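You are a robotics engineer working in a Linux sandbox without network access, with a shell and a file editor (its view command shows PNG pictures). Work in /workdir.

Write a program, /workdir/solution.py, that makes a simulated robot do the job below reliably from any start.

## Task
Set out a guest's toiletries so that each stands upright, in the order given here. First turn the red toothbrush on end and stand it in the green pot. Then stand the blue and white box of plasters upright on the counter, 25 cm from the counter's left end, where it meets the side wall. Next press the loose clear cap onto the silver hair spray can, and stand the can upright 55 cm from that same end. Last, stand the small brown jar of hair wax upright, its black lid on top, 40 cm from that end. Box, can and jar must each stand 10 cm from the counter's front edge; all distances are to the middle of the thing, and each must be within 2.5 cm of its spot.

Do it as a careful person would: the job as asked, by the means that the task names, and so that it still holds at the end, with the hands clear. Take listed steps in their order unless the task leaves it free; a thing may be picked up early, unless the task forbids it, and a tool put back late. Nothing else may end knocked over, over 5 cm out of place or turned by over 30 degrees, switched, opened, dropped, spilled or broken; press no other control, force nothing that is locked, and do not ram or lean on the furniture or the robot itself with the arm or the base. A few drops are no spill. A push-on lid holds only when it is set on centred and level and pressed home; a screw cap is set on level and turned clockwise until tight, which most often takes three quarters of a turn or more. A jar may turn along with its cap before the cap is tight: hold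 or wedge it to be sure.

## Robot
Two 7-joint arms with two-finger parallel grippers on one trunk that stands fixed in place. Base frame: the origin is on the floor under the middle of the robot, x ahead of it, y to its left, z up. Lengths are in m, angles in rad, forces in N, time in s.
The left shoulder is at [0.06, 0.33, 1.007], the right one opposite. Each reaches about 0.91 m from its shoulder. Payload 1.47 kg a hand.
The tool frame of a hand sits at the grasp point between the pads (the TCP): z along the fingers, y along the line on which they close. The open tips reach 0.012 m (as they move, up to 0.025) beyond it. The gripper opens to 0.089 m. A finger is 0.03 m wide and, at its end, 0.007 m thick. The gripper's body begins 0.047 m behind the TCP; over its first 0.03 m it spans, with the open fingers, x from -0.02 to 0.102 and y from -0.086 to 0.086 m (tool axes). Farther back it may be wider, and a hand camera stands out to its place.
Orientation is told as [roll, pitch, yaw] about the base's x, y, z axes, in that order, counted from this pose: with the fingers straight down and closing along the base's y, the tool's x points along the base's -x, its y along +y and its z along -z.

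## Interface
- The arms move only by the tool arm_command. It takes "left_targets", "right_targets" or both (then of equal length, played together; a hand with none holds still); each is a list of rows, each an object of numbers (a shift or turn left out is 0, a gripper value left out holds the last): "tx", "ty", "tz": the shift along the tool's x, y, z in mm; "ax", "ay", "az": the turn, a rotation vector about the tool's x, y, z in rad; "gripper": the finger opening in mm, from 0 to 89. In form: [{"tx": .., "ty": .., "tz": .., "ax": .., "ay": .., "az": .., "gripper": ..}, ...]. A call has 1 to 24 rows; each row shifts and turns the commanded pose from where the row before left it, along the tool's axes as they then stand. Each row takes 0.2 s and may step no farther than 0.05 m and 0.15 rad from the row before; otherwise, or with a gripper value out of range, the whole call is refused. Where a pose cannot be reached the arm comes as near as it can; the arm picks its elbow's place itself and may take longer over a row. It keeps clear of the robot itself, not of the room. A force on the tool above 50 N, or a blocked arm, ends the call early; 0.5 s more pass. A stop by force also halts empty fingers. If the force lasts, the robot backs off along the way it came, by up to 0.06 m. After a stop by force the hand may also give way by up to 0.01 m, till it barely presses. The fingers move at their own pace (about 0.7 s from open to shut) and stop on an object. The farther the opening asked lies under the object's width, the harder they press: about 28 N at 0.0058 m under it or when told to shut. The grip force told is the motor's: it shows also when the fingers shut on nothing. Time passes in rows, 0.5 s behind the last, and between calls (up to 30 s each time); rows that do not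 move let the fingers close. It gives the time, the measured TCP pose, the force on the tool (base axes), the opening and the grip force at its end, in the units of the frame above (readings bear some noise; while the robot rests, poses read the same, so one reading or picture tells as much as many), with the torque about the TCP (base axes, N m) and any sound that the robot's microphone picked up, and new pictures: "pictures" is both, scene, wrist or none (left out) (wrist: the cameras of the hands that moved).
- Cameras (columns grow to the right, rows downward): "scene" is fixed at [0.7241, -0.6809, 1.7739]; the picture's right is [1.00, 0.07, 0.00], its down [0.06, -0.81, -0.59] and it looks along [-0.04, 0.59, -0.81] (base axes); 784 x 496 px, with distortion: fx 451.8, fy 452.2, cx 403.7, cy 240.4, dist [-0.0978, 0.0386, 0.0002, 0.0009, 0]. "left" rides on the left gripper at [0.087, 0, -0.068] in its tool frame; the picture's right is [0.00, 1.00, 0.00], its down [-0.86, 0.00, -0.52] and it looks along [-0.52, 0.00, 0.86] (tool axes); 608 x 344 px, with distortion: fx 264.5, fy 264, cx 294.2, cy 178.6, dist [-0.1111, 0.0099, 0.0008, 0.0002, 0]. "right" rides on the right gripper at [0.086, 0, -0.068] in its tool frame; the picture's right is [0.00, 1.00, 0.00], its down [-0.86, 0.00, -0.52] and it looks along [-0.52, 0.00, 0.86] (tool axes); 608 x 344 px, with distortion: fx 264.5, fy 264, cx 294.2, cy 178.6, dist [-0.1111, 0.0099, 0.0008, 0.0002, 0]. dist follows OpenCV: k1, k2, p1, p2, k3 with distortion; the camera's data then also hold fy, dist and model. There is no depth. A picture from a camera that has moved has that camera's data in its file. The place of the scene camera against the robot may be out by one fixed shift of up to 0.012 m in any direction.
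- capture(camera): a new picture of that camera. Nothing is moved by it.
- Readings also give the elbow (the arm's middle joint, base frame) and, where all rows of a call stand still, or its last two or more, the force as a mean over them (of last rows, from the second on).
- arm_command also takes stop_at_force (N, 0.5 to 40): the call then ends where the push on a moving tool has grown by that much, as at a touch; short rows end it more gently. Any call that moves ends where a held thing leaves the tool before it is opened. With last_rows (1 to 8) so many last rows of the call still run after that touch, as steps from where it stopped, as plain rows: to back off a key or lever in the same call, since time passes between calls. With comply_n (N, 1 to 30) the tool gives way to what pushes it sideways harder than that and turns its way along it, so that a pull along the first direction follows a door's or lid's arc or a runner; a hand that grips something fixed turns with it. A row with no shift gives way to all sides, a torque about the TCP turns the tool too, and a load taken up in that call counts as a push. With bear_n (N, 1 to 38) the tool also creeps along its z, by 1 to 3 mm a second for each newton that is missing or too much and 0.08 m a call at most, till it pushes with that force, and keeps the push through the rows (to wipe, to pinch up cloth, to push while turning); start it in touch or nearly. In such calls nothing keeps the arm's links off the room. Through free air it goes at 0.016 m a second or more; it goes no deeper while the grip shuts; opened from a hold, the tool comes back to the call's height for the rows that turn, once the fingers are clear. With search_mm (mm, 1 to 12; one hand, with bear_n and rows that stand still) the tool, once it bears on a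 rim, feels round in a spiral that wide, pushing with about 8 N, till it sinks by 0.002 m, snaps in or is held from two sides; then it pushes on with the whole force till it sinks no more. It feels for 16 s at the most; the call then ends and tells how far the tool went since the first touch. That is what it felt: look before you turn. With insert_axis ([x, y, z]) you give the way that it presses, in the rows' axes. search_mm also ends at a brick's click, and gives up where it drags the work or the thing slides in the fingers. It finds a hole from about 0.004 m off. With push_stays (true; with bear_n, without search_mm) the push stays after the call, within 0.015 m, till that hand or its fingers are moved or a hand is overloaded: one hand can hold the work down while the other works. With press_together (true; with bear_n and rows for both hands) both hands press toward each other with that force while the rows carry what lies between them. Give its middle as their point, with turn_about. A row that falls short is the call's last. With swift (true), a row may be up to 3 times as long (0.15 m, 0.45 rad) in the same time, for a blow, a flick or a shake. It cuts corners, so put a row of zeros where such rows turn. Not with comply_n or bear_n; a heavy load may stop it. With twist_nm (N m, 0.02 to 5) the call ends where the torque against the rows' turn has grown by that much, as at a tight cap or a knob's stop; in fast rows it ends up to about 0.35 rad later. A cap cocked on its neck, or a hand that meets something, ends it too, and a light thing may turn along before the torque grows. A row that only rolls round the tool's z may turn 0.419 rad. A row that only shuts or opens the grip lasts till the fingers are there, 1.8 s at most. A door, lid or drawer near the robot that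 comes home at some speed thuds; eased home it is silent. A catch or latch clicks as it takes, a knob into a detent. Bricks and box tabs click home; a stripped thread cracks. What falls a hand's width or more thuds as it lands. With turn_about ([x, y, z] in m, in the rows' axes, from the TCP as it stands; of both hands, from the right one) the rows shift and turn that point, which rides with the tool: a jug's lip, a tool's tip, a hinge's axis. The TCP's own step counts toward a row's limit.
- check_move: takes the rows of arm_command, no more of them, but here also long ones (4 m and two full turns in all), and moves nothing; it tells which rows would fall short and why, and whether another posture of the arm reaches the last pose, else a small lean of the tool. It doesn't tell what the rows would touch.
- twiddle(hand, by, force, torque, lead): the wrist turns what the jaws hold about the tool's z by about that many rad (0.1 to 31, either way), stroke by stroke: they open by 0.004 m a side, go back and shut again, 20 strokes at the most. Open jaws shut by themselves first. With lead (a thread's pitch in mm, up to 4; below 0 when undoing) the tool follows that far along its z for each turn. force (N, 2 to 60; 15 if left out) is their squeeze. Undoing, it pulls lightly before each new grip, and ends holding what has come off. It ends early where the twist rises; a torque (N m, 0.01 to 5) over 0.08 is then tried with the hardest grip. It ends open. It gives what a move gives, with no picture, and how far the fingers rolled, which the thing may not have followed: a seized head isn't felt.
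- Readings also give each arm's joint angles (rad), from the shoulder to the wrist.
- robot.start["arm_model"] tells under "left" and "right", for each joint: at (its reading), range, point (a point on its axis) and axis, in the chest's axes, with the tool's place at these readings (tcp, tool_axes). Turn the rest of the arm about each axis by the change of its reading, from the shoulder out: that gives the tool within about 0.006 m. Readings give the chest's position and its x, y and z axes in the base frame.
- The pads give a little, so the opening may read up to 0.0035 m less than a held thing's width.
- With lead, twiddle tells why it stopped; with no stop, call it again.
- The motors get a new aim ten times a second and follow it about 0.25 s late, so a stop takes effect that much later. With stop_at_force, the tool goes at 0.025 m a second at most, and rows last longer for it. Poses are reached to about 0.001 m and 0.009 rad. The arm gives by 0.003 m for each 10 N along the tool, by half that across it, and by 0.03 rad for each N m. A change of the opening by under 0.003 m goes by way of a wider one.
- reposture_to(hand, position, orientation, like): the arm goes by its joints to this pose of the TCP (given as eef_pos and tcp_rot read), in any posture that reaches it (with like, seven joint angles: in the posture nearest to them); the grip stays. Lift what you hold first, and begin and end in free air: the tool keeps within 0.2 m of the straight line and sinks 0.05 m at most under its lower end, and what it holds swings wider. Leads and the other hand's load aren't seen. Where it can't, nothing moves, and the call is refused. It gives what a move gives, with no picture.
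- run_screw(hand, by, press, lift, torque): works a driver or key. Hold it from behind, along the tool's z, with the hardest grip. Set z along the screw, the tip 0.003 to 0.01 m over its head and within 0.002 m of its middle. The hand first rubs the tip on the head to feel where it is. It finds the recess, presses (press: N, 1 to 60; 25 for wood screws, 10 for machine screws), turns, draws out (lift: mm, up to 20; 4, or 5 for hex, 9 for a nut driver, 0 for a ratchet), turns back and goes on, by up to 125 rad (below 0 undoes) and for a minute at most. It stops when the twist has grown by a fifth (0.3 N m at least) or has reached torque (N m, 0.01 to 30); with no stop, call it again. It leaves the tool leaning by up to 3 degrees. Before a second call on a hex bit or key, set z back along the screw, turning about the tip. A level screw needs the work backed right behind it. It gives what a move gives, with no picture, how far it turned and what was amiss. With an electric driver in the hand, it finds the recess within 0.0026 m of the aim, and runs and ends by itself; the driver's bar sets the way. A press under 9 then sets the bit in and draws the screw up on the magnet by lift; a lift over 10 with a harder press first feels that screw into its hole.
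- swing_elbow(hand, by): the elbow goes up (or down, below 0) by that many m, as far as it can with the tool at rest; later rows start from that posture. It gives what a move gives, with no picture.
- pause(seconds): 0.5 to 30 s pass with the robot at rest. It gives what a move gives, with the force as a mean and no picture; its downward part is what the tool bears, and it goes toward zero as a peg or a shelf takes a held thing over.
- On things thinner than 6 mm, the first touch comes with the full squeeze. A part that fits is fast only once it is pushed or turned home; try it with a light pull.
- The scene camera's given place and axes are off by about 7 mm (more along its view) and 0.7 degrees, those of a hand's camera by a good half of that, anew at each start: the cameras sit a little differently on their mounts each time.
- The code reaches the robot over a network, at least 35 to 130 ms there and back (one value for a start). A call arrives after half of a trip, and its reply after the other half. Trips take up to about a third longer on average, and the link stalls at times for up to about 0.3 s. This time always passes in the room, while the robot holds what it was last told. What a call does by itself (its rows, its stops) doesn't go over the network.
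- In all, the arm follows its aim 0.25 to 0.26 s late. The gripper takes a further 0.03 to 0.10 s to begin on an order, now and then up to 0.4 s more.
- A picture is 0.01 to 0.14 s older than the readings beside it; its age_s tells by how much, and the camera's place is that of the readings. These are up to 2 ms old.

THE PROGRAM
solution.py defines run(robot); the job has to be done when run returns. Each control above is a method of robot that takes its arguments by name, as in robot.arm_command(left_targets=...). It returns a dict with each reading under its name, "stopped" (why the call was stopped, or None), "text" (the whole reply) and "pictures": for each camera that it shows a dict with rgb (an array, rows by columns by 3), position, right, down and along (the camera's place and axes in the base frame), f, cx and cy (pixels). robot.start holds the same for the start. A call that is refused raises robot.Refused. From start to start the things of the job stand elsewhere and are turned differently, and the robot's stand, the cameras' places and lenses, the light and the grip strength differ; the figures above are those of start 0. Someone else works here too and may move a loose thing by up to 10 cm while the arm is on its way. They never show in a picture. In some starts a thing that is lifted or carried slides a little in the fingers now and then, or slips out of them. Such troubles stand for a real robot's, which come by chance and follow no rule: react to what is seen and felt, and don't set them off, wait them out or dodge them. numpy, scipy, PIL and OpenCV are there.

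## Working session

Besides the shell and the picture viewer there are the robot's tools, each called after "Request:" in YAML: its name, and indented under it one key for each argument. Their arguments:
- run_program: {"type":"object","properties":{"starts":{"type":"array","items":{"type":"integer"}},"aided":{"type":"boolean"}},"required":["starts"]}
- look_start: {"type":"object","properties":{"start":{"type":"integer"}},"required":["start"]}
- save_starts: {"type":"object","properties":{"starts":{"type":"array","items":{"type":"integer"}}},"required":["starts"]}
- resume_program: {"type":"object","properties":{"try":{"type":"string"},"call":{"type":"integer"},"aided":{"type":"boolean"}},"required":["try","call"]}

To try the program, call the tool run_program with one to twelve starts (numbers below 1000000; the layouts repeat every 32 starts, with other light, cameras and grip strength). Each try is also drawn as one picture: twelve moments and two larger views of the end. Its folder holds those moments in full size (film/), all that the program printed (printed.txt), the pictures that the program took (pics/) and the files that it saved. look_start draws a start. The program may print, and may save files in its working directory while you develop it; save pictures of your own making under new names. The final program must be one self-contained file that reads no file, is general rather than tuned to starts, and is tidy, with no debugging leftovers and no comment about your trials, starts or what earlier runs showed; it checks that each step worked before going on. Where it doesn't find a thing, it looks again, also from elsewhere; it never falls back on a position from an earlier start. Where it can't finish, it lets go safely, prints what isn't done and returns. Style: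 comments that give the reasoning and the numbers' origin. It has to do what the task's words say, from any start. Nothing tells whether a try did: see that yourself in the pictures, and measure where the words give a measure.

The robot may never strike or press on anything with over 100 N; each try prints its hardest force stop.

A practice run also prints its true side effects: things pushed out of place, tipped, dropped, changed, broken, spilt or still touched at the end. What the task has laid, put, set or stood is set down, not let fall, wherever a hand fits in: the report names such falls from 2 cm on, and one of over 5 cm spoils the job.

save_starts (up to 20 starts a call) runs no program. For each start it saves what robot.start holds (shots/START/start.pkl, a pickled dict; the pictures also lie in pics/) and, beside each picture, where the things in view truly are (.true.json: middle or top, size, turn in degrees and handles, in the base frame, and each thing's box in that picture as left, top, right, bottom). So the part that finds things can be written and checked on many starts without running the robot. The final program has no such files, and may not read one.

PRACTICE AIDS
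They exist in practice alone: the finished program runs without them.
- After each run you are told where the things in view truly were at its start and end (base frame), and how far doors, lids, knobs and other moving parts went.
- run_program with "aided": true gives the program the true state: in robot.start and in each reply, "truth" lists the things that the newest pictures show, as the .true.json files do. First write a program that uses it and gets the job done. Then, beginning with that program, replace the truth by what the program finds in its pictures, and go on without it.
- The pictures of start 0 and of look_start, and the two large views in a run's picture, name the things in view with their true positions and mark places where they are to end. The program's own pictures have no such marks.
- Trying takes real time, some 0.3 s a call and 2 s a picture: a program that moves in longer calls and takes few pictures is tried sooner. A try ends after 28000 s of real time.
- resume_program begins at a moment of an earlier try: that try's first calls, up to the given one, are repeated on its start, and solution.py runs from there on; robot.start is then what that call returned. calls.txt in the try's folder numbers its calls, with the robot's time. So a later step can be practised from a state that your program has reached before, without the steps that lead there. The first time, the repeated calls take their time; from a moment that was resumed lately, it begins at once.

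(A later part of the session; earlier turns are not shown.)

```bash
cd /workdir/dev; cat parts/30_plan.py parts/40_view.py
```

```text
# ---------------------------------------------------------------------------
# Planning: many candidate routes are costed at once and the cheapest is taken
# ---------------------------------------------------------------------------

LEAST_CLEARANCE = 0.004     # twice what the calibrated cameras err by
EASY_CLEARANCE = 0.035      # more room than this earns nothing
LIFT = 0.015                # a thing rides this high over the counter, so a slip does little harm
HOVER = 0.03                # the tips wait this high over a thing for the last look
OVER_ALL = COUNTER_Z + 0.26  # with the TCP this high, the tips clear the capped can
HEADINGS = np.radians(np.arange(-180, 180, 15))


def carried_points(poses, balls):
    """Centres (3, ball, ...) of balls given in the tool frame, at any shape of poses."""
    axes = np.moveaxis(tool_axes(poses), (-1, -2), (0, 1)).astype(np.float32)
    points = np.swapaxes(np.tensordot(balls[:, :3].astype(np.float32), axes, 1), 0, 1)
    return points + np.moveaxis(poses[..., :3], -1, 0)[:, None].astype(np.float32)


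def least(distances, radii):
    """The least clearance of any ball, from the distances (ball, ...) of their centres."""
    return (distances - radii.astype(np.float32).reshape((-1,) + (1,) * (distances.ndim - 1))).min(0)


class Scene:
    """What a hand has to keep clear of. Its fingers may come close to the things in near.
    A plan for later is made with a reserve, so that it still works when its time comes."""

    def __init__(self, counter, things, other, near=(), reserve=False):
        self.counter, self.things, self.near = counter, list(things), near
        self.margin = 0.003 * reserve
        # The robot swings its elbow about once a joint nears its end, so 0.12 rad are kept in hand.
        self.joint_margin = 0.12 + 0.12 * reserve
        position, axes = other.measured()
        links, radii = other.arm.link_balls(other.arm.forward(other.joints[None])[0][0])
        self.other = (np.vstack([links, position - 0.06 * axes[:, 2], position - 0.17 * axes[:, 2]]),
                      np.r_[radii, 0.12, 0.08])

    def hand_clearance(self, poses, gap):
        balls = hand_balls(gap)
        points = carried_points(poses, balls)
        room = self.counter.room_distance(points)
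        # The fingers' height over the counter is set by the grasp itself.
        body = points[:, FINGER_BALLS:]
        close = self.counter.top_distance(body)
        for thing in self.things:
            if thing.name in self.near:
                close = np.minimum(close, thing.distance(body) + 0.01)
            else:
                room = np.minimum(room, thing.distance(points))
        return np.minimum(least(room, balls[:, 3]), least(close, balls[FINGER_BALLS:, 3])) - self.margin

    def load_clearance(self, poses, held):
        """The held thing's distance from other things, and its height over the counter."""
        balls = held.balls()
        points = carried_points(poses, balls)
        room = self.counter.room_distance(points)
        for thing in self.things:
            room = np.minimum(room, thing.distance(points))
        return least(room, balls[:, 3]) - self.margin, least(points[2], balls[:, 3]) - COUNTER_Z

    def arm_clearance(self, arm, joint_points):
        centres, radii = arm.link_balls(joint_points)
        points = np.moveaxis(centres, (-1, -2), (0, 1))
        room = np.minimum(self.counter.room_distance(points), self.counter.top_distance(points))
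        for thing in self.things:
            room = np.minimum(room, thing.distance(points))
        room = least(room, radii)
        # Toward the other arm, the hand counts as two more balls.
        points = np.concatenate([points, np.moveaxis(joint_points[..., 6:, :], (-1, -2), (0, 1))], 1)
        for centre, radius in zip(*self.other):
            apart = np.sqrt(sum((row - c) ** 2 for row, c in zip(points, centre))) - radius
            room = np.minimum(room, least(apart, np.r_[radii, 0.08, 0.08]))
        return room - 3 * self.margin


def tightness(clearance, begins_tight=True):
    """Cost of the clearances along paths. A path that begins too tight may not get tighter."""
    needed = np.minimum(LEAST_CLEARANCE, clearance[..., :1] - 0.002) if begins_tight else LEAST_CLEARANCE
    lack = np.clip(1 - clearance / EASY_CLEARANCE, 0, None) ** 2
    return np.where((clearance < needed).any(-1), np.inf, 3 * lack.max(-1) + 3 * lack.mean(-1))


def shape_cost(scene, routes, gap, held=None):
    """Cost of routes for the hand and its load alone: room, length and, if laden, height."""
    paths = subdivide(routes, 0.025, 0.25)
    legs = np.diff(routes, axis=1)
    cost = np.linalg.norm(legs[..., :3], axis=-1).sum(1) + 0.1 * np.abs(legs[..., 3:]).sum((1, 2))
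    cost += tightness(scene.hand_clearance(paths, gap))
    tips = paths[:, 1:, Z] - lowest_tip(paths[:, 1:, TILT], gap)
    cost[tips.min(1) < COUNTER_Z - 0.001] = np.inf
    if held is not None:
        room, height = scene.load_clearance(paths, held)
        from_edge, _ = scene.counter.measure(carried_points(paths, held.centre[None])[:, 0])
        too_low = height < np.minimum(0.006, np.minimum(height[:, :1], height[:, -1:]) - 0.002)
        cost += tightness(room) + 6 * height.mean(1) + 30 * np.clip(0.06 - from_edge, 0, None).mean(1)
        cost[too_low.any(1)] = np.inf
    return cost


def arm_cost(scene, arm, joints, routes):
    """Cost of routes for the arm: reach, joint limits and room. Also the postures at their ends."""
    postures, points, misses = arm.follow(joints, subdivide(routes, 0.04, 0.2))
    spare = np.minimum(postures - arm.limits[:, 0], arm.limits[:, 1] - postures)
    # The elbow is stretched out at 0.4, and close to that it gains hardly any reach.
    spare[..., 3] = np.minimum(spare[..., 3], 0.7 * (postures[..., 3] - 0.43))
    spare = spare.min(-1)
    jumps = np.abs(np.diff(postures, axis=1, prepend=postures[:, :1])).max((1, 2))
    cramped = np.clip(0.5 - spare, 0, None)
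    cost = tightness(scene.arm_clearance(arm, points)) + 2 * cramped[:, -1] + 2 * cramped.max(1) + jumps
    needed = np.minimum(scene.joint_margin, spare[:, :1] - 0.02)
    bad = (misses.max(1) > 0.004) | (jumps > 0.6) | (spare < needed).any(1)
    return np.where(bad, np.inf, cost), postures[:, -1]


def rank_routes(scene, hand, joints, routes, cost, gap, held=None, tails=None):
    """Feasible routes as (cost, index, end posture), cheapest first. The arm must also
    manage the tails, which are further waypoints where the load meets its support."""
    order = np.argsort(cost)
    order = order[np.isfinite(cost[order])]
    ranked = []
    for first in range(0, len(order), 200):
        batch = order[first:first + 200]
        total = cost[batch] + shape_cost(scene, routes[batch], gap, held)
        batch, total = batch[np.isfinite(total)], total[np.isfinite(total)]
        if len(batch):
            whole = routes[batch] if tails is None else np.concatenate([routes[batch], tails[batch]], 1)
            extra, ends = arm_cost(scene, hand.arm, joints, whole)
            ranked += [entry for entry in zip(total + extra, batch, ends) if np.isfinite(entry[0])]
        # Costs only add up, so candidates that are dear from the outset cannot win any more.
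        if ranked and (first >= 600 or cost[order[first:first + 201][-1]] > min(r[0] for r in ranked) - 1.0):
            break
    return sorted(ranked, key=lambda entry: entry[0])


def unwound(hand, joints, pose, goals):
    """The goals with their headings turned by whole turns to keep joint 7 within its range."""
    def bearing(p):
        return np.arctan2(p[..., Y] - hand.shoulder[1], p[..., X] - hand.shoulder[0])
    # Joint 7 reads about the heading counted from the arm's bearing; the arms are mirror images.
    now = joints[6] * (1 if hand.side == "left" else -1)
    now += wrap(pose[HEADING] - bearing(pose) - now)
    goals = goals.copy()
    goals[:, HEADING] = (pose[HEADING] + wrap(goals[:, HEADING] - bearing(goals)) - now
                         + bearing(goals) - bearing(pose))
    return goals


def arches(pose, goals, heights):
    """Routes from a pose to each goal that rise to a height, cross over and sink.
    Returns them with the index of each one's goal."""
    routes, index = [], []
    for height in heights:
        rise, cross = np.tile(pose, (len(goals), 1)), goals.copy()
        rise[:, Z] = np.maximum(pose[Z], height)
        cross[:, Z] = np.maximum(goals[:, Z], height)
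        routes.append(np.stack([np.tile(pose, (len(goals), 1)), rise, cross, goals], 1))
        index.append(np.arange(len(goals)))
    return np.concatenate(routes), np.concatenate(index)


def detours(pose, goals, count=800):
    """Routes by way of two scattered poses, for an arm that cannot rise straight from where it is."""
    scatter = np.random.default_rng(0)
    index = scatter.integers(len(goals), size=count)
    first, second = scatter.uniform(-1, 1, (2, count, 6)) * [0.09, 0.09, 0.06, 0.5, 0.5, 0]
    first = raised(pose + first * scatter.uniform(0.3, 1, (count, 1)), 0.04)
    second += first + scatter.uniform(0.2, 0.8, (count, 1)) * (goals[index] - first)
    cross = goals[index]
    second[:, Z], cross[:, Z] = np.maximum([second[:, Z], cross[:, Z]], OVER_ALL)
    return np.stack([np.tile(pose, (count, 1)), first, second, cross, goals[index]], 1), index


def plan_travel(scene, hand, goals, cost, gap, tails=None):
    """Ways for an empty hand to any of the goals: (cost, goal's index, route, end posture).
    It goes over everything if it can, since things may be moved while it is on its way."""
    wound = unwound(hand, hand.joints, hand.pose, goals)
    for routes, index in (arches(hand.pose, wound, [OVER_ALL, OVER_ALL + 0.06]),
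                          arches(hand.pose, wound, [COUNTER_Z, COUNTER_Z + 0.16]),
                          detours(hand.pose, wound)):
        ends = None if tails is None else (tails + (wound - goals)[:, None])[index]
        ranked = rank_routes(scene, hand, hand.joints, routes, cost[index], gap, tails=ends)
        if ranked:
            return [(total, index[i], routes[i], end) for total, i, end in ranked]
    return []


def withdrawn(poses, held):
    """Where the open hand goes from a thing that it has set down: straight up, or back along
    the fingers if the thing stands far above them."""
    axes = tool_axes(poses)
    tall = apply(axes, held.centre)[..., Z] + held.half[2] * np.abs(apply(axes, held.up)[..., Z]) > 0.04
    away = np.where(tall[..., None], -0.07 * axes[..., 2], 0.06 * UP)
    return poses + np.concatenate([away, 0 * away], -1)


def plan_carry(scene, hand, joints, pose, held, gap, ends, cost, rise, near=()):
    """The best way to carry a held thing to rise above any of the end poses, or None.
    Returns (cost, route, end pose). On the way down the fingers may come close to near."""
    ends = unwound(hand, joints, pose, ends)
    descent = subdivide(np.stack([raised(ends, rise), ends, withdrawn(ends, held)], 1), 0.02, 1)
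    scene.near, kept = near, scene.near
    cost = cost + tightness(scene.hand_clearance(descent, min(gap + 0.025, OPEN)), begins_tight=False)
    scene.near = kept
    cost += tightness(scene.load_clearance(raised(ends, rise)[:, None], held)[0], begins_tight=False)
    best = np.argsort(cost)[:24]
    best = best[np.isfinite(cost[best])]
    if not len(best):
        return None
    ends, cost = ends[best], cost[best]
    goals = raised(ends, rise)
    lifted = raised(pose, max(0.0, LIFT - scene.load_clearance(pose, held)[1]))
    routes, index = [], []
    way = goals[:, :2] - pose[:2]
    sideways = unit(way) @ [[0, 1], [-1, 0]]
    # The middle waypoint lies part of the way along, perhaps to one side; the thing gets
    # there at the height of the lift or higher, and with none or all of its turning done.
    for along, aside, extra in product((0.0, 0.5), (0, -0.06, 0.06, -0.13, 0.13), (0, 0.04, 0.08, 0.13, 0.23)):
        for climb_first, turned in ((True, 0.5), (False, 0.0), (False, 1.0)):
            if climb_first and not extra or along == 0 and aside == 0 and not climb_first and not turned:
                continue
            first = np.tile(raised(lifted, extra * climb_first), (len(goals), 1))
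            middle = lifted + turned * (goals - lifted)
            middle[:, :2] = pose[:2] + along * way + aside * sideways
            middle[:, Z] = lifted[Z] + extra
            last = goals.copy()
            last[:, Z] = np.maximum(goals[:, Z], middle[:, Z])
            routes.append(np.stack([np.tile(pose, (len(goals), 1)), first, middle, last, goals], 1))
            index.append(np.c_[np.arange(len(goals)), np.full(len(goals), 6 * abs(aside) + 6 * extra)])
    routes, (index, detour) = np.concatenate(routes), np.concatenate(index).T
    index = index.astype(int)
    tails = np.stack([ends, withdrawn(ends, held)], 1)[index]
    ranked = rank_routes(scene, hand, joints, routes, cost[index] + detour, gap, held, tails)
    if not ranked:
        return None
    total, i, _ = ranked[0]
    return total, routes[i], ends[index[i]]


def holding_poses(held, places, floor=COUNTER_Z, lean=0.0):
    """Poses, for each place and heading, that hold a thing with its lowest point at the floor's
    height and its middle over the place: upright, or after a further tilt by lean."""
    # At tilt t the vertical is (sin t, 0, -cos t) in the tool frame.
    poses = np.zeros((len(HEADINGS), 6))
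    poses[:, HEADING] = HEADINGS
    poses[:, TILT] = wrap(np.arctan2(held.up[0], -held.up[2]) + lean)
    axes = tool_axes(poses)
    poses[:, :3] = (floor + held.moved(0, axes[0]).depth()) * UP - axes @ held.centre
    return (poses + np.pad(np.atleast_2d(places), ((0, 0), (0, 4)))[:, None]).reshape(-1, 6)


@dataclass
class Grasp:
    pose: np.ndarray
    width: float      # of the thing between the pads
    held: Thing       # the thing in the tool frame once the fingers are shut
    cost: float

    @property
    def opening(self):
        """15 mm of play on each side, but less for the thin brush: the hand is slimmer then."""
        return min(self.width + min(0.03, 1.7 * self.width), OPEN)


def grasps_of(thing):
    """Ways to take hold of a thing, standing or lying."""
    found = []

    def add(point, heading, tilt, width, cost, roll=0.0, gripped=thing):
        pose = np.r_[point, heading, tilt, roll]
        # The tips stay 2 mm off the counter.
        pose[Z] = max(pose[Z], COUNTER_Z + 0.002 + lowest_tip(tilt, width))
        found.append(Grasp(pose, width, gripped.seen_from(pose[:3], tool_axes(pose)), cost))

    top = thing.centre + thing.depth() * UP
    if abs(thing.up[2]) < 0.7:
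        # Lying: the fingers lean toward its foot, so they still point down once it stands.
        along = np.arctan2(thing.up[1], thing.up[0])
        width = 2 * thing.half[0 if abs(thing.axes[2, 0]) < 0.7 else 1]
        # The brush is held by the neck, which stays above the pot's rim.
        offset = {"brush": 0.038, "box": 0.02, "can": 0.0, "capped": 0.0}.get(thing.name, 0.005)
        # To keep off a neighbour, the hand can shift along the thing or roll round it.
        for lean, shift, roll in product(np.radians(np.arange(0, 51, 10)), (0, -0.01, 0.01),
                                         (0,) if thing.name == "box" else (0, -0.15, 0.15)):
            point, cost = thing.centre + (offset + shift) * thing.up, 60 * abs(shift) + 6 * abs(roll)
            for heading, tilt in ((along, -lean), (along + np.pi, lean)):
                back = -tool_axes([0, 0, 0, heading, tilt, roll])[:, 2]
                if thing.name == "brush":
                    # Only the tips get hold of it, and the more firmly the flatter they meet the counter.
                    add(point + 0.017 * back, heading, tilt, 0.009, cost + 6 * lean + 20 * abs(roll), roll)
                else:
                    add(point + 0.005 * back, heading, tilt, width, cost + 2 * (lean - 0.6) ** 2, roll)
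    elif thing.name == "box":
        # Across its thickness. Beside the wall the hand can shift along the box, lean along it,
        # or roll, which tips the box over its lower edge a little as the fingers shut.
        level = thing.axes[:, 0] * [1, 1, 0]
        for flip, tilt, shift, roll in product((0, np.pi), np.radians(np.arange(-40, 41, 10)),
                                               (0, -0.011, 0.011, -0.022, 0.022), np.radians([0, -9, 9])):
            heading = np.arctan2(level[1], level[0]) + flip
            lean = turn(2, heading) @ turn(0, roll) @ turn(2, -heading)
            hinge = np.r_[thing.centre[:2], COUNTER_Z] - np.sign(roll) * thing.half[1] * turn(2, heading)[:, 1]
            tipped = thing.moved(hinge - lean @ hinge, lean)
            point = hinge + lean @ (top - 0.010 * UP + shift * unit(level) - hinge)
            add(point, heading, tilt, 2 * thing.half[1],
                1.2 * abs(tilt) + 30 * abs(shift) + 8 * abs(roll), roll, tipped)
    else:
        # Round things from any side; the bare can only by its body, well under the button.
        under_top = {"can": 0.085, "jar": 0.012}.get(thing.name, 0.014)
        tilts = [60, 75, 90] if thing.name == "can" else [0, 12, 24, 36, 48]
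        for heading, tilt in product(HEADINGS, np.radians(tilts)):
            add(top - under_top * UP, heading, tilt, 2 * thing.half[0], 1.5 * tilt)
    return found


# ---------------------------------------------------------------------------
# Pictures: edges and colours, and each camera's true place on its hand
# ---------------------------------------------------------------------------

CANVAS = (760, 420)     # holds a hand camera's picture once its distortion is taken out
EDGE_FLOOR = 10.0       # an edge counts half where its slope, squared, is so many times the grain's


def blurred(image, sigma):
    return cv2.GaussianBlur(image, (0, 0), sigma)


def edge_field(level, tints):
    """Per pixel, the direction of the edge there as (cos, sin) of twice its normal's angle.
    The length is near 1 on the ridge of any edge well above the grain, faint or strong, so
    the clear cap counts as much as the black lid. Soft shadows are filtered out."""
    # Tints are grainier than the level of brightness and get more blur.
    sharp = np.dstack([blurred(level, 1.0) - blurred(level, 3.5), blurred(tints, 1.6) - blurred(tints, 6.0)])
    gx, gy = cv2.Sobel(sharp, -1, 1, 0), cv2.Sobel(sharp, -1, 0, 1)
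    grain = np.median(np.hypot(gx[90:-130:3, 150:-150:3], gy[90:-130:3, 150:-150:3]), axis=(0, 1)) + 1e-4
    gx, gy = gx / grain, gy / grain
    xx, yy, xy = (blurred(cv2.transform(product_, np.ones((1, 3))), 0.7) for product_ in (gx * gx, gy * gy, gx * gy))
    return np.dstack([xx - yy, 2 * xy]) / (cv2.dilate(xx + yy, np.ones((9, 9))) + EDGE_FLOOR)[..., None]


def sample(image, pixels):
    """Values of an image at pixels (..., 2), interpolated; zero outside."""
    flat = np.clip(pixels, -9, 9999).astype(np.float32).reshape(-1, 2)
    rows = np.zeros((len(flat) // 1024 + 1, 1024, 2), np.float32)     # remap takes only so many columns
    rows.reshape(-1, 2)[:len(flat)] = flat
    values = cv2.remap(image, rows, None, cv2.INTER_LINEAR)
    return values.reshape((-1,) + image.shape[2:])[:len(flat)].reshape(pixels.shape[:-1] + image.shape[2:])


def edge_support(field, begin, end):
    """How well the field's edges run along short pieces of line given in pixels (1 at best)."""
    dx, dy = np.moveaxis(end - begin, -1, 0)
    values = sample(field, (begin + end) / 2)
    return (values[..., 0] * (dy * dy - dx * dx) - values[..., 1] * 2 * dx * dy) / (dx * dx + dy * dy + 1e-9)


def climb(score, start, steps, rounds):
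    """Maximise a score of many parameter sets at once, by a pattern search that halves its steps."""
    pattern = np.array(list(product((0, -1, 1), repeat=len(steps)))) * steps
    best = np.array(start, float)
    for _ in range(rounds):
        for _ in range(6):
            choice = np.argmax(score(best + pattern))
            best = best + pattern[choice]
            if choice == 0:
                break
        pattern = pattern / 2
    return best


class View:
    """A hand camera's picture, undistorted, with the camera's place and the hand's."""

    def __init__(self, picture, tool, gap, mount=None):
        self.tool, self.gap, self.focal = tool, gap, float(picture["f"])
        self.position, self.axes = picture["position"], np.array([picture[k] for k in ("right", "down", "along")]).T
        if mount is not None:
            self.position, self.axes = self.remounted(mount)
        lens = np.array([[picture["f"], 0, picture["cx"]], [0, picture["fy"], picture["cy"]], [0, 0, 1]])
        ideal = np.array([[self.focal, 0, CANVAS[0] / 2], [0, self.focal, CANVAS[1] / 2], [0, 0, 1]])
        u, v = cv2.initUndistortRectifyMap(lens, np.array(picture["dist"]), None, ideal, CANVAS, cv2.CV_32FC1)
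        height, width = picture["rgb"].shape[:2]
        inside = (u > 2) & (u < width - 3) & (v > 2) & (v < height - 3)
        rgb = cv2.remap(picture["rgb"].astype(np.float32), u, v, cv2.INTER_CUBIC, borderMode=cv2.BORDER_REFLECT)
        # The counter is the largest pale surface in view: its colour is taken as grey of level 1.
        pixels = rgb[inside][::7]
        pale = pixels[pixels.sum(1) > np.percentile(pixels.sum(1), 45)]
        self.rgb = np.maximum(rgb, 0) / np.median(pale, axis=0)
        red, green, blue = np.moveaxis(self.rgb, -1, 0)
        self.level = (red + green + blue) / 3
        tints = np.dstack([red - green, (red + green) / 2 - blue])
        self.edges = edge_field(self.level, tints) * inside[..., None]
        level = blurred(self.level, 1.0)[..., None]
        self.colours = np.dstack([level, blurred(tints, 1.0) / (level + 0.05)])
        self.shown = inside.astype(np.float32)
        for side in (-1, 1):
            # Each finger hides a block, and its knuckle a wider one behind it.
            for thickness, front, back in ((0.010, 0.001, 0.045), (0.024, 0.042, 0.060)):
                corners = lattice((-0.016, 0.016), side * (gap / 2 + np.array([0, thickness])),
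                                  tip_reach(gap) - np.array([front, back]))
                hull = cv2.convexHull(self.project(tool[0] + corners @ tool[1].T).astype(np.int32))
                cv2.fillConvexPoly(self.shown, hull, 0)
        self.shown = cv2.erode(self.shown, np.ones((5, 5)))
        self.made = {}

    def hide(self, centres, radii):
        """Leave out what these balls cover."""
        depths = (centres - self.position) @ self.axes[:, 2]
        for pixel, radius, depth in zip(self.project(centres), radii, depths):
            if depth > 0.05:
                cv2.circle(self.shown, tuple(pixel.astype(int).tolist()), int(radius / depth * self.focal), 0, -1)

    def field(self, blur):
        if blur not in self.made:
            self.made[blur] = blurred(self.edges, blur)
        return self.made[blur]

    def colour(self, name):
        """Per pixel: whether it shows the colour, and whether it shows the room at all."""
        if name not in self.made:
            hits = np.any([cv2.inRange(self.colours, *span) for span in COLOURS[name]], axis=0).astype(np.float32)
            if name == "blue":
                hits = cv2.dilate(hits, np.ones((7, 7)))     # much of the blue is thin print
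            self.made[name] = np.dstack([hits * self.shown, self.shown])
        return self.made[name]

    def remounted(self, mounts):
        """The camera's position and axes for mounts (..., 4): its place in the tool frame and
        a turn about the line of sight to the TCP."""
        position, axes = self.tool
        spin = Rotation.from_rotvec(mounts[..., 3:] * unit(position - self.position)).as_matrix()
        return position + mounts[..., :3] @ axes.T, spin @ self.axes

    def pixels(self, local):
        """Pixels of points (..., 3) in the camera's frame; those behind it land outside the picture."""
        return local[..., :2] / np.maximum(local[..., 2:], 1e-4) * self.focal + np.float32(CANVAS) / 2

    def project(self, points):
        return self.pixels((points - self.position) @ self.axes)


def calibrated(view):
    """The camera's mount, from the outline of the open fingers against a pale ground.
    The given place is off by some 4 mm, which is too much for setting on the cap."""
    inner, pieces = view.gap / 2, []
    # The outline's straight edges in the tool frame, measured in the hand cameras' pictures:
    # the finger's back in two steps, its end, the pad's end and the pad's far edge.
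    for begin, end in (((0.016, inner + 0.0070, 0.010), (0.016, inner + 0.0070, -0.005)),
                       ((0.016, inner + 0.0081, -0.010), (0.016, inner + 0.0081, -0.026)),
                       ((0.016, inner + 0.002, 0.0091), (0.016, inner + 0.006, 0.0091)),
                       ((0.013, inner, 0.0097), (-0.010, inner, 0.0097)),
                       ((-0.0135, inner, 0.008), (-0.0135, inner, -0.015))):
        for side in (-1, 1):
            pieces.append(np.linspace(begin, end, 9) * [1, side, 1])
    points = view.tool[0] + np.concatenate(pieces) @ view.tool[1].T
    # Only edges with a black side count.
    field = view.edges * (cv2.erode(view.level, np.ones((7, 7))) < 0.3)[..., None]

    def score(mounts, field):
        positions, axes = view.remounted(mounts)
        pixels = view.pixels((points - positions[:, None]) @ axes).reshape(len(mounts), len(pieces), -1, 2)
        return edge_support(field, pixels[:, :, :-1], pixels[:, :, 1:]).mean((1, 2))

    given = (view.position - view.tool[0]) @ view.tool[1]
    mounts = lattice(*(x + np.arange(-0.0135, 0.014, 0.0015) for x in given), [0.0])
    mount = mounts[np.argmax(score(mounts, blurred(field, 2.0)))]
    field = blurred(field, 1.0)
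    mount = climb(lambda mounts: score(mounts, field), mount, [0.001, 0.001, 0.001, 0.008], 5)
    return mount, score(mount[None], field)[0]
```

```bash
cd /workdir/dev; cat parts/41_shapes.py
```

```text
# ---------------------------------------------------------------------------
# Finding things: their outlines and colours are tried at many places in the pictures
# ---------------------------------------------------------------------------

GRID = 0.009        # spacing of the places tried: about five pixels from a hand's height
SWING = 0.22        # spacing of the turns tried
# Scores of a fit. A thing in plain view gets 0.25 to 0.5; a false fit seldom gets over 0.2.
SURE, LIKELY, GONE = 0.27, 0.19, 0.10


def outline(name, profile, sides=20, clear=False):
    """The edges of a thing that is round (or, with 4 sides, the box), from its profile of
    (height over its foot, radius). Each row holds an edge piece's two ends, the normals of
    the two faces that meet there, and whether it shows when none, one or both face the camera."""
    angles = (np.arange(sides) + 0.5) * 2 * np.pi / sides
    section = np.c_[np.cos(angles), np.sin(angles)]
    if sides == 4:
        section = np.sign(section) * HALF[name][:2]
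    rings = np.array([np.c_[section * radius, np.full(sides, z - HALF[name][2])] for z, radius in profile])
    ahead = np.roll(rings, -1, 1)
    normals = unit(np.cross(ahead[1:] - rings[:-1], rings[1:] - ahead[:-1]))
    middles = (rings[1:] + rings[:-1] + ahead[1:] + ahead[:-1]) / 4
    rows = []
    for i, k in product(range(len(profile) - 1), range(sides)):
        joins = [(rings[i + 1, k], (i, k - 1))] + ([(ahead[i, k], (i - 1, k))] if i else [])
        for end, other in joins:
            bend = normals[i, k] @ normals[other]
            bulges = normals[i, k] @ (middles[other] - middles[i, k]) < -1e-9
            sharp = bend < 0.8
            shows = (sharp and clear, bulges, sharp)
            ends = np.linspace(rings[i, k], end, int(np.linalg.norm(end - rings[i, k]) / 0.013) + 2)
            if any(shows):
                rows += [(a, b, normals[i, k], normals[other], shows) for a, b in zip(ends[:-1], ends[1:])]
    return np.array(rows, np.float32)


# The profiles were measured in the hand cameras' pictures. The can's dome ends in a collar and the button.
OUTLINES = {
    "pot": outline("pot", [(0, 0), (0, 0.036), (0.0995, 0.039), (0.0995, 0.035), (0.09, 0.035)]),
    "box": outline("box", [(0, 0), (0, 0.97), (0.1045, 0.97), (0.1045, 0)], sides=4),
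    "jar": outline("jar", [(0, 0), (0.001, 0.026), (0.056, 0.026), (0.056, 0.0278), (0.0715, 0.0278), (0.0715, 0)]),
    "cap": outline("cap", [(0, 0), (0, 0.0256), (0.0593, 0.025), (0.0593, 0)], clear=True),
    "can": outline("can", [(0, 0), (0, 0.023), (0.165, 0.023), (0.175, 0.020), (0.184, 0.0135), (0.189, 0.0135),
                           (0.189, 0.0076), (0.2035, 0.0076), (0.2035, 0)]),
    "capped": outline("capped", [(0, 0), (0, 0.023), (0.151, 0.023), (0.151, 0.0256), (0.2103, 0.025), (0.2103, 0)]),
    # Of the brush only the head's half, as that tells which way round it lies.
    "brush": outline("brush", [(0.075, 0.0067), (0.115, 0.0036), (0.148, 0.003), (0.16, 0.006), (0.188, 0.006)], sides=12),
    "handle": outline("handle", [(0.027, 0.0068), (0.055, 0.0076), (0.075, 0.0067), (0.093, 0.0052)], sides=12),
}

# Colours as ranges of level, redness and yellowness, with the counter as (1, 0, 0).
COLOURS = {
    "red": [((0.1, 0.40, 0.1), (1.2, 2.0, 1.0))],
    # The pot's inside is too dark to look green.
    "green": [((0.05, -0.25, -0.07), (1.2, -0.045, 0.08)), ((0.04, -0.25, 0.03), (0.28, 0.03, 0.2))],
    "blue": [((0.2, -0.8, -1.5), (1.4, 0.0, -0.13))],
    "black": [((0.05, -0.02, -0.03), (0.6, 0.12, 0.10))],
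    "silver": [((0.35, -0.045, -0.05), (1.15, 0.025, 0.05))],
    "white": [((0.7, -0.05, -0.07), (3.0, 0.03, 0.09))],
    "clear": [((0.4, -0.025, 0.025), (1.7, 0.035, 0.11))],
}


def patch(name, colour, share, heights, radius):
    """Points within a thing, spread over some heights, of which a share should show in a colour."""
    along = np.interp(np.linspace(0, len(heights) - 1, 12), range(len(heights)), heights) - HALF[name][2]
    around = np.arange(12) * 2.4       # the golden angle spreads them evenly
    points = np.c_[np.cos(around), np.sin(around), along] * [radius, min(radius, 0.6 * HALF[name][1]), 1]
    return colour, share, points.astype(np.float32)


# The box has a blue field at the foot of its front and blue print on its top.
PATCHES = {
    "pot": [patch("pot", "green", 0.7, (0.01, 0.09), 0.028)],
    "box": [patch("box", "blue", 0.2, (0.005, 0.03, 0.104, 0.104), 0.022), patch("box", "white", 0.2, (0.02, 0.1), 0.03)],
    "jar": [patch("jar", "black", 0.8, (0.062, 0.07), 0.02)],
    "cap": [patch("cap", "clear", 0.75, (0.01, 0.055), 0.018)],
    "can": [patch("can", "silver", 0.7, (0.02, 0.16), 0.014), patch("can", "white", 0.5, (0.196, 0.203), 0.004)],
    "capped": [patch("capped", "silver", 0.6, (0.01, 0.11), 0.014), patch("capped", "clear", 0.25, (0.17, 0.21), 0.02)],
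    "brush": [patch("brush", "red", 0.95, (0.03, 0.091), 0.001), patch("brush", "white", 0.5, (0.1, 0.14), 0.001)],
    "handle": [patch("handle", "red", 0.95, (0.029, 0.091), 0.001)],
}


def in_camera(view, centres, axes):
    return ((centres - view.position) @ view.axes).astype(np.float32), (view.axes.T @ axes).astype(np.float32)


def visible_edges(view, edges, centres, axes):
    """For a thing at many places: the place of each edge piece that shows, and its ends in pixels."""
    centres, axes = in_camera(view, centres, axes)
    eye = -(centres[:, None] @ axes)[:, 0]
    facing = sum((eye @ edges[:, k].T > (edges[:, 0] * edges[:, k]).sum(1)).astype(np.int8) for k in (2, 3))
    place, piece = np.nonzero(edges[np.arange(len(edges)), 4, facing])
    ends = view.pixels(edges[piece, :2] @ transposed(axes[place]) + centres[place, None])
    return place, ends[:, 0], ends[:, 1]


def edge_score(views, name, centres, axes, blur):
    """The share of the outline that the pictures bear out, and the share of it in view."""
    support, seen, whole = np.zeros((3, len(centres)))
    for view in views:
        place, begin, end = visible_edges(view, OUTLINES[name], centres, axes)
        # Pieces seen end on have no direction and count less.
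        weight = np.minimum(np.hypot(*(end - begin).T) / 5, 1)
        shown = weight * sample(view.shown, (begin + end) / 2)
        support += np.bincount(place, shown * edge_support(view.field(blur), begin, end), len(centres))
        seen += np.bincount(place, shown, len(centres))
        whole += np.bincount(place, weight, len(centres)) / len(views)
    # A scrap of outline proves little, so what is out of view counts half against it.
    return support / (np.maximum(seen, (seen + whole) / 2) + 1e-6), seen / (whole + 1e-6)


def colour_score(views, name, centres, axes):
    """1 where all of a thing's patches show their colours, down to 0. Its first patch has to be
    in view; any other that is not gives a half."""
    score = np.ones(len(centres))
    local = [in_camera(view, centres, axes) for view in views]
    for k, (colour, share, points) in enumerate(PATCHES[name]):
        hits, seen = sum(sample(view.colour(colour), view.pixels(points @ transposed(turned) + shifted[:, None])).sum(1)
                         for view, (shifted, turned) in zip(views, local)).T
        score *= np.minimum((hits / share + 0.5) / (seen + 1) if k else (hits / share + 0.2) / np.maximum(seen, 4), 1)
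    return score


def search(views, name, placed, trials, steps):
    """The best fit of a thing and its score. placed turns parameters into centres and axes;
    the trials are parameters on a lattice with the given steps."""
    def edges(trials, blur):
        return edge_score(views, name, *placed(trials), blur)[0]

    def colours(trials):
        return np.concatenate([colour_score(views, name, *placed(trials[k:k + 20000]))
                               for k in range(0, len(trials), 20000)])

    def fine(trials):
        return edges(trials, 0.6) * colours(trials)

    # Colour is cheap and thins the field; blurred edges thin it further.
    colour = colours(trials)
    kept = np.argsort(-colour)[:int(np.clip((colour > 0.6 * colour.max()).sum(), 50, 6000))]
    trials = trials[kept[np.argsort(-edges(trials[kept], 3.0) * colour[kept])[:60]]]
    trials = (trials[:, None] + lattice(*np.outer(steps, [-1 / 3, 0, 1 / 3]))).reshape(-1, len(steps))
    rough = edges(trials, 1.5) * colours(trials)
    fits = []
    for _ in range(3):
        start = trials[np.argmax(rough)]
        rough[np.all(np.abs(trials - start) <= steps, axis=1)] = -1
        fit = climb(fine, start, np.divide(steps, 8), 3)[None]
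        fits.append((fine(fit)[0], fit))
    score, fit = max(fits, key=lambda entry: entry[0])
    centres, axes = placed(fit)
    return Thing(name, centres[0], axes[0]), score


def fit_on_counter(views, thing, places, swing=np.pi):
    """Fit a thing, resting as it does, at one of the places and turned by up to swing either way."""
    def placed(trials):
        centres = np.c_[trials[:, :2], np.full(len(trials), thing.centre[2])]
        return centres, turn(2, trials[:, 2:].sum(1)) @ thing.axes

    if abs(thing.up[2]) > 0.9:
        if thing.name != "box":
            return search(views, thing.name, placed, places, [GRID, GRID])
        swing = min(swing, np.pi / 2)     # half a turn leaves its outline as it was
    yaws = np.arange(-round(swing / SWING), round(swing / SWING) + 1) * SWING
    trials = np.c_[np.repeat(places, len(yaws), 0), np.tile(yaws, len(places))]
    return search(views, thing.name, placed, trials, [GRID, GRID, SWING])


def fit_in_hand(views, held, tool):
    """Fit a held thing, which can only slide along the pads and turn about the closing line.
    Returns it in the tool frame, and its score. Each freedom has to earn a better score."""
    def placed(trials):
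        spin = turn(1, trials[:, 2:].sum(1))
        centres = apply(spin, held.centre) + trials[:, [0, 0, 1]] * [1, 0, 1]
        return tool[0] + centres @ tool[1].T, tool[1] @ spin @ held.axes

    name = "handle" if held.name == "brush" else held.name
    unmoved = placed(lattice(*np.outer([0.0006, 0.0006], [-1, 0, 1])))
    score = np.max(edge_score(views, name, *unmoved, 0.6)[0] * colour_score(views, name, *unmoved))
    best, slides = held, np.arange(-5, 6) * 0.005
    for ranges, gain in (([slides, slides], 1.1), ([slides, slides, np.arange(-14, 15) * 0.1], 1.3)):
        fit, better = search(views, name, placed, lattice(*ranges), [0.005, 0.005, 0.1][:len(ranges)])
        if better > max(gain * score, GONE):
            best, score = replace(fit.seen_from(*tool), name=held.name), better
    return best, score


def fit_in_pot(views, pot):
    """Fit the brush in the pot, by where its foot stands and where it passes the rim."""
    def placed(trials):
        up = unit(np.c_[trials[:, 2:] - trials[:, :2], np.full(len(trials), 2 * HALF["pot"][2] - POT_FLOOR)])
        across = unit(np.cross(up, [1.0, 0, 0]))
        feet = np.c_[pot.centre[:2] + trials[:, :2], np.full(len(trials), COUNTER_Z + POT_FLOOR)]
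        return feet + HALF["brush"][2] * up, np.stack([across, np.cross(up, across), up], -1)

    trials = lattice(*[np.arange(-2, 3) * 0.013] * 2, *[np.arange(-5, 6) * 0.0065] * 2)
    inside = np.maximum(np.hypot(*trials[:, :2].T), np.hypot(*trials[:, 2:].T)) < 0.034
    brush, score = search(views, "brush", placed, trials[inside], [0.013, 0.013, 0.0065, 0.0065])
    return brush, 2 * score     # the pot hides half of it


def exposure(view, thing, others):
    """The share of a thing that is in the picture and not behind others."""
    points = thing.balls()[:, :3]
    rays = points.T[..., None] + (view.position - points).T[..., None] * np.linspace(0.04, 1, 25)
    free = np.ones(len(points), bool)
    for other in others:
        free &= other.distance(rays).min(-1) > 0
    return np.mean(free * sample(view.shown, view.project(points)))


def find_counter(views):
    """The front edge and the foot of the side wall are the lines at the counter's height that
    all the pictures agree on, the one across the robot's front and the other square to it."""
    def support(starts, directions, lengths, blur):
        points = starts[:, None] + directions[:, None] * lengths[:, None]
        points = np.dstack([points, np.full(points.shape[:2], COUNTER_Z)])
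        total, seen = 0, 0
        for view in views:
            pixels = view.project(points)
            shown = sample(view.shown, (pixels[:, 1:] + pixels[:, :-1]) / 2)
            total += (shown * edge_support(view.field(blur), pixels[:, :-1], pixels[:, 1:])).sum(1)
            seen += shown.sum(1)
        return total / (seen + len(lengths))

    def front(trials, blur=1.0):
        return support(trials[:, :1] * [1, 0], turn(2, trials[:, 1])[:, :2, 1], np.linspace(-0.3, 0.4, 60), blur)

    trials = lattice(np.arange(0.2, 0.6, 0.003), np.arange(-0.15, 0.151, 0.01))
    ahead, yaw = climb(front, trials[np.argmax(front(trials, 2.0))], [0.001, 0.004], 3)
    inward, leftward = turn(2, yaw)[:2, :2].T
    corners = [ahead, 0] + np.arange(0.25, 0.8, 0.001)[:, None] * leftward
    # The foremost 0.27 m of the top are bare of the sink, the cloth and other straight things.
    wall = support(corners, inward[None], np.linspace(0.01, 0.27, 30), 1.5)
    # The joints of the wall's tiles run the same way, but the front edge does not end at them.
    before, beyond = (support(corners, leftward[None], np.linspace(0, reach, 20), 1.5) for reach in (-0.15, 0.15))
    wall *= np.clip((before - beyond) / 0.12, 0, 1)
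    return Counter(corners[np.argmax(wall)], yaw), min(front(np.array([[ahead, yaw]]))[0], wall.max())
```

```bash
cd /workdir/dev; cat parts/50_world.py
```

```text
# ---------------------------------------------------------------------------
# What is where: kept up to date from the hands' cameras
# ---------------------------------------------------------------------------

MOVED_BY = 0.12     # someone may move a thing by 10 cm


class Trouble(Exception):
    """Something did not go as planned; the step is begun anew from what is seen now."""


class Stuck(Exception):
    """The job cannot be finished."""


def aimed(eyes, target):
    """Poses that put a hand's camera at each of the eyes and aim it at the target. The camera
    rides at [0.087, 0, -0.068] in the tool frame and looks back past the fingers by 0.54 rad."""
    x, y, z = (eyes - target).T
    poses = np.c_[eyes, np.arctan2(y, x), 0.54 - np.arctan2(np.hypot(x, y), z), 0 * z]
    poses[:, :3] -= apply(tool_axes(poses), [0.087, 0, -0.068])
    return poses


class World:
    def __init__(self, robot):
        self.robot = robot
        readings = dict(robot.start)
        self.hands = [Hand(robot, side, readings) for side in ("left", "right")]
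        self.counter = None
        self.things = {}        # all that rests on the counter, and the brush in the pot
        self.range = {}         # from how far each was measured
        self.missing = set()    # not where they were last seen
        self.faint = set()      # once taken for gone though they had not moved
        self.surveyed = False   # from then on, a missing thing may have fallen any way up

    @property
    def potted(self):
        return "brush" in self.things and "brush" not in self.missing and self.things["brush"].up[2] > 0.5

    def other(self, hand):
        return self.hands[1 - self.hands.index(hand)]

    def scene(self, hand, without=(), **options):
        things = [thing for name, thing in self.things.items() if name not in without]
        return Scene(self.counter, things, self.other(hand), **options)

    def view(self, hand, picture=None):
        picture = picture or self.robot.capture(camera=hand.side)["pictures"][hand.side]
        if hand.mount is None and hand.gap > OPEN - 0.002:
            mount, score = calibrated(View(picture, hand.measured(), hand.gap))
            hand.mount = mount if score > 0.3 else None     # the whole outline gets about 0.5
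        view = View(picture, hand.measured(), hand.gap, hand.mount)
        view.hide(*self.other(hand).balls())
        return view

    def travel(self, hand, goals, cost):
        """Take an empty hand to one of the goals. False if it has no way to any."""
        # That manoeuvre may dip by 0.05 m.
        if hand.joints[5] < 0 and hand.pose[Z] > OVER_ALL + 0.05:
            hand.unbend()
        ways = plan_travel(self.scene(hand), hand, goals, cost, hand.gap)
        return bool(ways) and hand.move(ways[0][2][1:]) is None

    def overhead(self, hand, y, from_edge=0.14):
        """Bring a hand's camera straight over the counter, about there, 0.45 m up."""
        shifts = lattice([0, -0.05, -0.1], [0, -0.06, 0.06], [0, 0.05], [0, -0.4, 0.4], [0], [0])
        goals = shifts + [self.counter.corner[0] + from_edge - 0.04, y, COUNTER_Z + 0.345, 0, 0.5, 0]
        return self.travel(hand, goals, np.abs(shifts) @ [20, 20, 20, 2, 0, 0])

    def stand_by(self, hand):
        """Take a hand out of the other's way, to where it watches the other's half of the counter."""
        left = hand.side == "left"
        eyes = lattice([0.32, 0.26, 0.2], [0.38, 0.32] if left else [-0.52, -0.58], [1.23, 1.29])
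        goals = aimed(eyes, np.r_[self.counter.place(0.13, 0.8 if left else 0.42), COUNTER_Z])
        if np.linalg.norm(goals[:, :3] - hand.pose[:3], axis=1).min() > 0.01:
            self.travel(hand, goals, 5 * np.linalg.norm(eyes - eyes[0], axis=1))

    def watch(self, hand, name):
        """Bring a free hand's camera to where it sees a thing past the other arm and the other things."""
        target = self.things[name].centre
        bearing, height, distance = lattice(HEADINGS, (0.5, 0.7, 0.9, 1.1), (0.45, 0.55, 0.38)).T
        rays = distance[:, None] * (turn(2, bearing) @ turn(1, -height))[:, :, 0]
        points = target + rays[:, None] * np.linspace(0.2, 1, 15)[:, None]
        centres, radii = self.other(hand).balls()
        room = (np.linalg.norm(points[..., None, :] - centres, axis=-1) - radii).min((1, 2))
        for thing in self.things.values():
            if thing.name != name:
                room = np.minimum(room, thing.distance(points.T).min(0))
        # From the other hand's side it also sees best how that one's load has slid.
        cost = 2 * np.abs(np.cos(bearing - self.other(hand).pose[HEADING]))
        cost += 20 * np.abs(distance - 0.47) + 200 * np.clip(0.05 - room, 0, None)
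        self.travel(hand, aimed(target + rays, target), cost)

    def free_places(self, name, places):
        """Those of the places that are on the counter and not within another thing."""
        from_edge, from_wall = self.counter.measure(places.T)
        free = (from_edge > 0) & (from_wall > 0.01)
        for other in self.things.values():
            if other.name not in (name, "brush") and other.name not in self.missing:
                free &= other.distance(np.c_[places, np.full(len(places), COUNTER_Z + 0.02)].T) > 0.003
        return places[free]

    def note(self, thing, distance):
        """Take over a measured place, unless a closer look has told the same more exactly."""
        name, old = thing.name, self.things.get(thing.name)
        self.missing.discard(name)
        moved = old is None or np.linalg.norm(thing.centre - old.centre) > 0.004 + 0.015 * distance
        if moved or distance < 1.1 * self.range.get(name, np.inf):
            self.things[name], self.range[name] = thing, distance
            if name == "pot" and self.potted:
                self.things["brush"] = self.things["brush"].moved(thing.centre - old.centre, np.eye(3))

    def shows(self, view, name):
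        """The share of a thing that the view should show. The can shows through the clear cap."""
        thing = self.things[name]
        loads = [hand.held.moved(*hand.measured()) for hand in self.hands if hand.held]
        others = [other for other in [*self.things.values(), *loads]
                  if other.name != name and (name, other.name) != ("can", "cap")]
        return exposure(view, thing, others) * (np.linalg.norm(thing.centre - view.position) < 0.7)

    def track(self, view, expected=None):
        """Check each thing that the view should show, and the expected one if it shows part of it.
        Returns the names of those that are borne out."""
        seen = set()
        for name, thing in list(self.things.items()):
            shown = self.shows(view, name)
            if name == "brush" and thing.up[2] > 0.5 or shown < (0.3 if name == expected else 0.75):
                continue
            distance = np.linalg.norm(thing.centre - view.position)
            fit, score = fit_on_counter([view], thing, thing.centre[None, :2], 0)
            if score < SURE or name == expected:
                reach = np.arange(-round(MOVED_BY / GRID), round(MOVED_BY / GRID) + 1) * GRID
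                places = self.free_places(name, thing.centre[:2] + lattice(reach, reach))
                rival, better = fit_on_counter([view], thing, places)
                if better > max(LIKELY + 0.03, score + 0.07):
                    fit, score = rival, better
            if score > LIKELY:
                self.note(fit, distance)
                seen.add(name)
            elif name in self.faint:
                seen |= {name} if score > GONE else set()
            elif score < GONE and shown > 0.75 and 0.2 < distance < 0.5:
                self.missing.add(name)
        return seen

    def look(self, hand, expected=None):
        """Look with both cameras and return the views, the working hand's first. If neither
        bears out the expected thing, the other hand goes where it has a better view."""
        other = self.other(hand)
        own, second = self.view(hand), self.view(other)
        seen = self.track(second) | self.track(own, expected)
        if expected and expected not in seen:
            self.watch(other, expected)
            second = self.view(other)
            if expected not in self.track(second, expected):
                self.missing.add(expected)
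        return own, second

    def search_counter(self, views, name):
        """The best fit of a thing anywhere on the counter's front part, in the ways it may rest."""
        lying = resting(name, turn(1, np.pi / 2))
        ways = [(lying if name == "brush" else resting(name, np.eye(3)), 1.0)]
        places = self.counter.place(*lattice(np.arange(0, 0.42, GRID), np.arange(0.01, 1.2, GRID)).T)
        if self.surveyed and name not in ("brush", "pot"):
            # The outlines of these are much alike, so the likelier ones get the benefit of a doubt.
            ways += [(lying, 0.9)]
            ways += [(resting(name, turn(0, np.pi / 2)), 0.9)] if name == "box" else []
            ways += [(resting(name, turn(1, np.pi)), 0.75)] if name == "jar" else []
        fits = [(*fit_on_counter(views, thing, self.free_places(name, places)), weight) for thing, weight in ways]
        if self.surveyed and name == "brush":
            fits.append((*fit_in_pot(views, self.things["pot"]), 1.0))
        return max(fits, key=lambda fit: fit[1] * fit[2])[:2]

    def find(self, views, names):
        """Search the views for these things. Returns whether none is missing any more."""
        for name in names:
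            thing, score = self.search_counter(views, name)
            self.missing.add(name)
            if score > LIKELY:
                if name in self.range and np.linalg.norm(thing.centre - self.things[name].centre) < 0.008:
                    self.faint.add(name)
                self.range.pop(name, None)
                self.note(thing, min(np.linalg.norm(thing.centre - view.position) for view in views))
        return not self.missing

    def find_missing(self):
        """Look from one place after another, nearest first, until nothing is missing."""
        if not self.missing:
            return
        known = [self.things[name].centre[1] for name in self.missing if name in self.things]
        middle = np.mean(known) if known else 0.0
        views = []
        for aside, from_edge in ((0.1, 0.14), (-0.1, 0.14), (0, 0.26), (0, 0.04), (0.3, 0.2), (-0.3, 0.2)):
            y = min(middle + aside, self.counter.corner[1] - 0.2)
            hand = self.hands[0 if y > -0.12 else 1]
            if abs(self.other(hand).pose[Y] - y) < 0.35:
                self.stand_by(self.other(hand))
            if self.overhead(hand, y, from_edge):
                views.append(self.view(hand))
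                if len(views) > 1 and self.find(views[-2:], sorted(self.missing)):
                    return
        raise Stuck("cannot find the " + " and the ".join(sorted(self.missing)))

    def survey(self):
        """Find the counter and the things, from where the hands start and from three more places."""
        views = [self.view(hand, self.robot.start["pictures"][hand.side]) for hand in self.hands]
        self.counter, _ = find_counter(views)
        left, right = self.hands
        for hand, y in ((right, -0.34), (left, 0.04), (left, 0.26)):
            if self.overhead(hand, y):
                views.append(self.view(hand))
        self.counter, score = find_counter(views)
        if score < GONE:
            raise Stuck("cannot find the counter's front edge and the side wall")
        self.find(views, ["pot", "jar", "box", "can", "cap", "brush"])
        self.find_missing()
        self.surveyed = True
```

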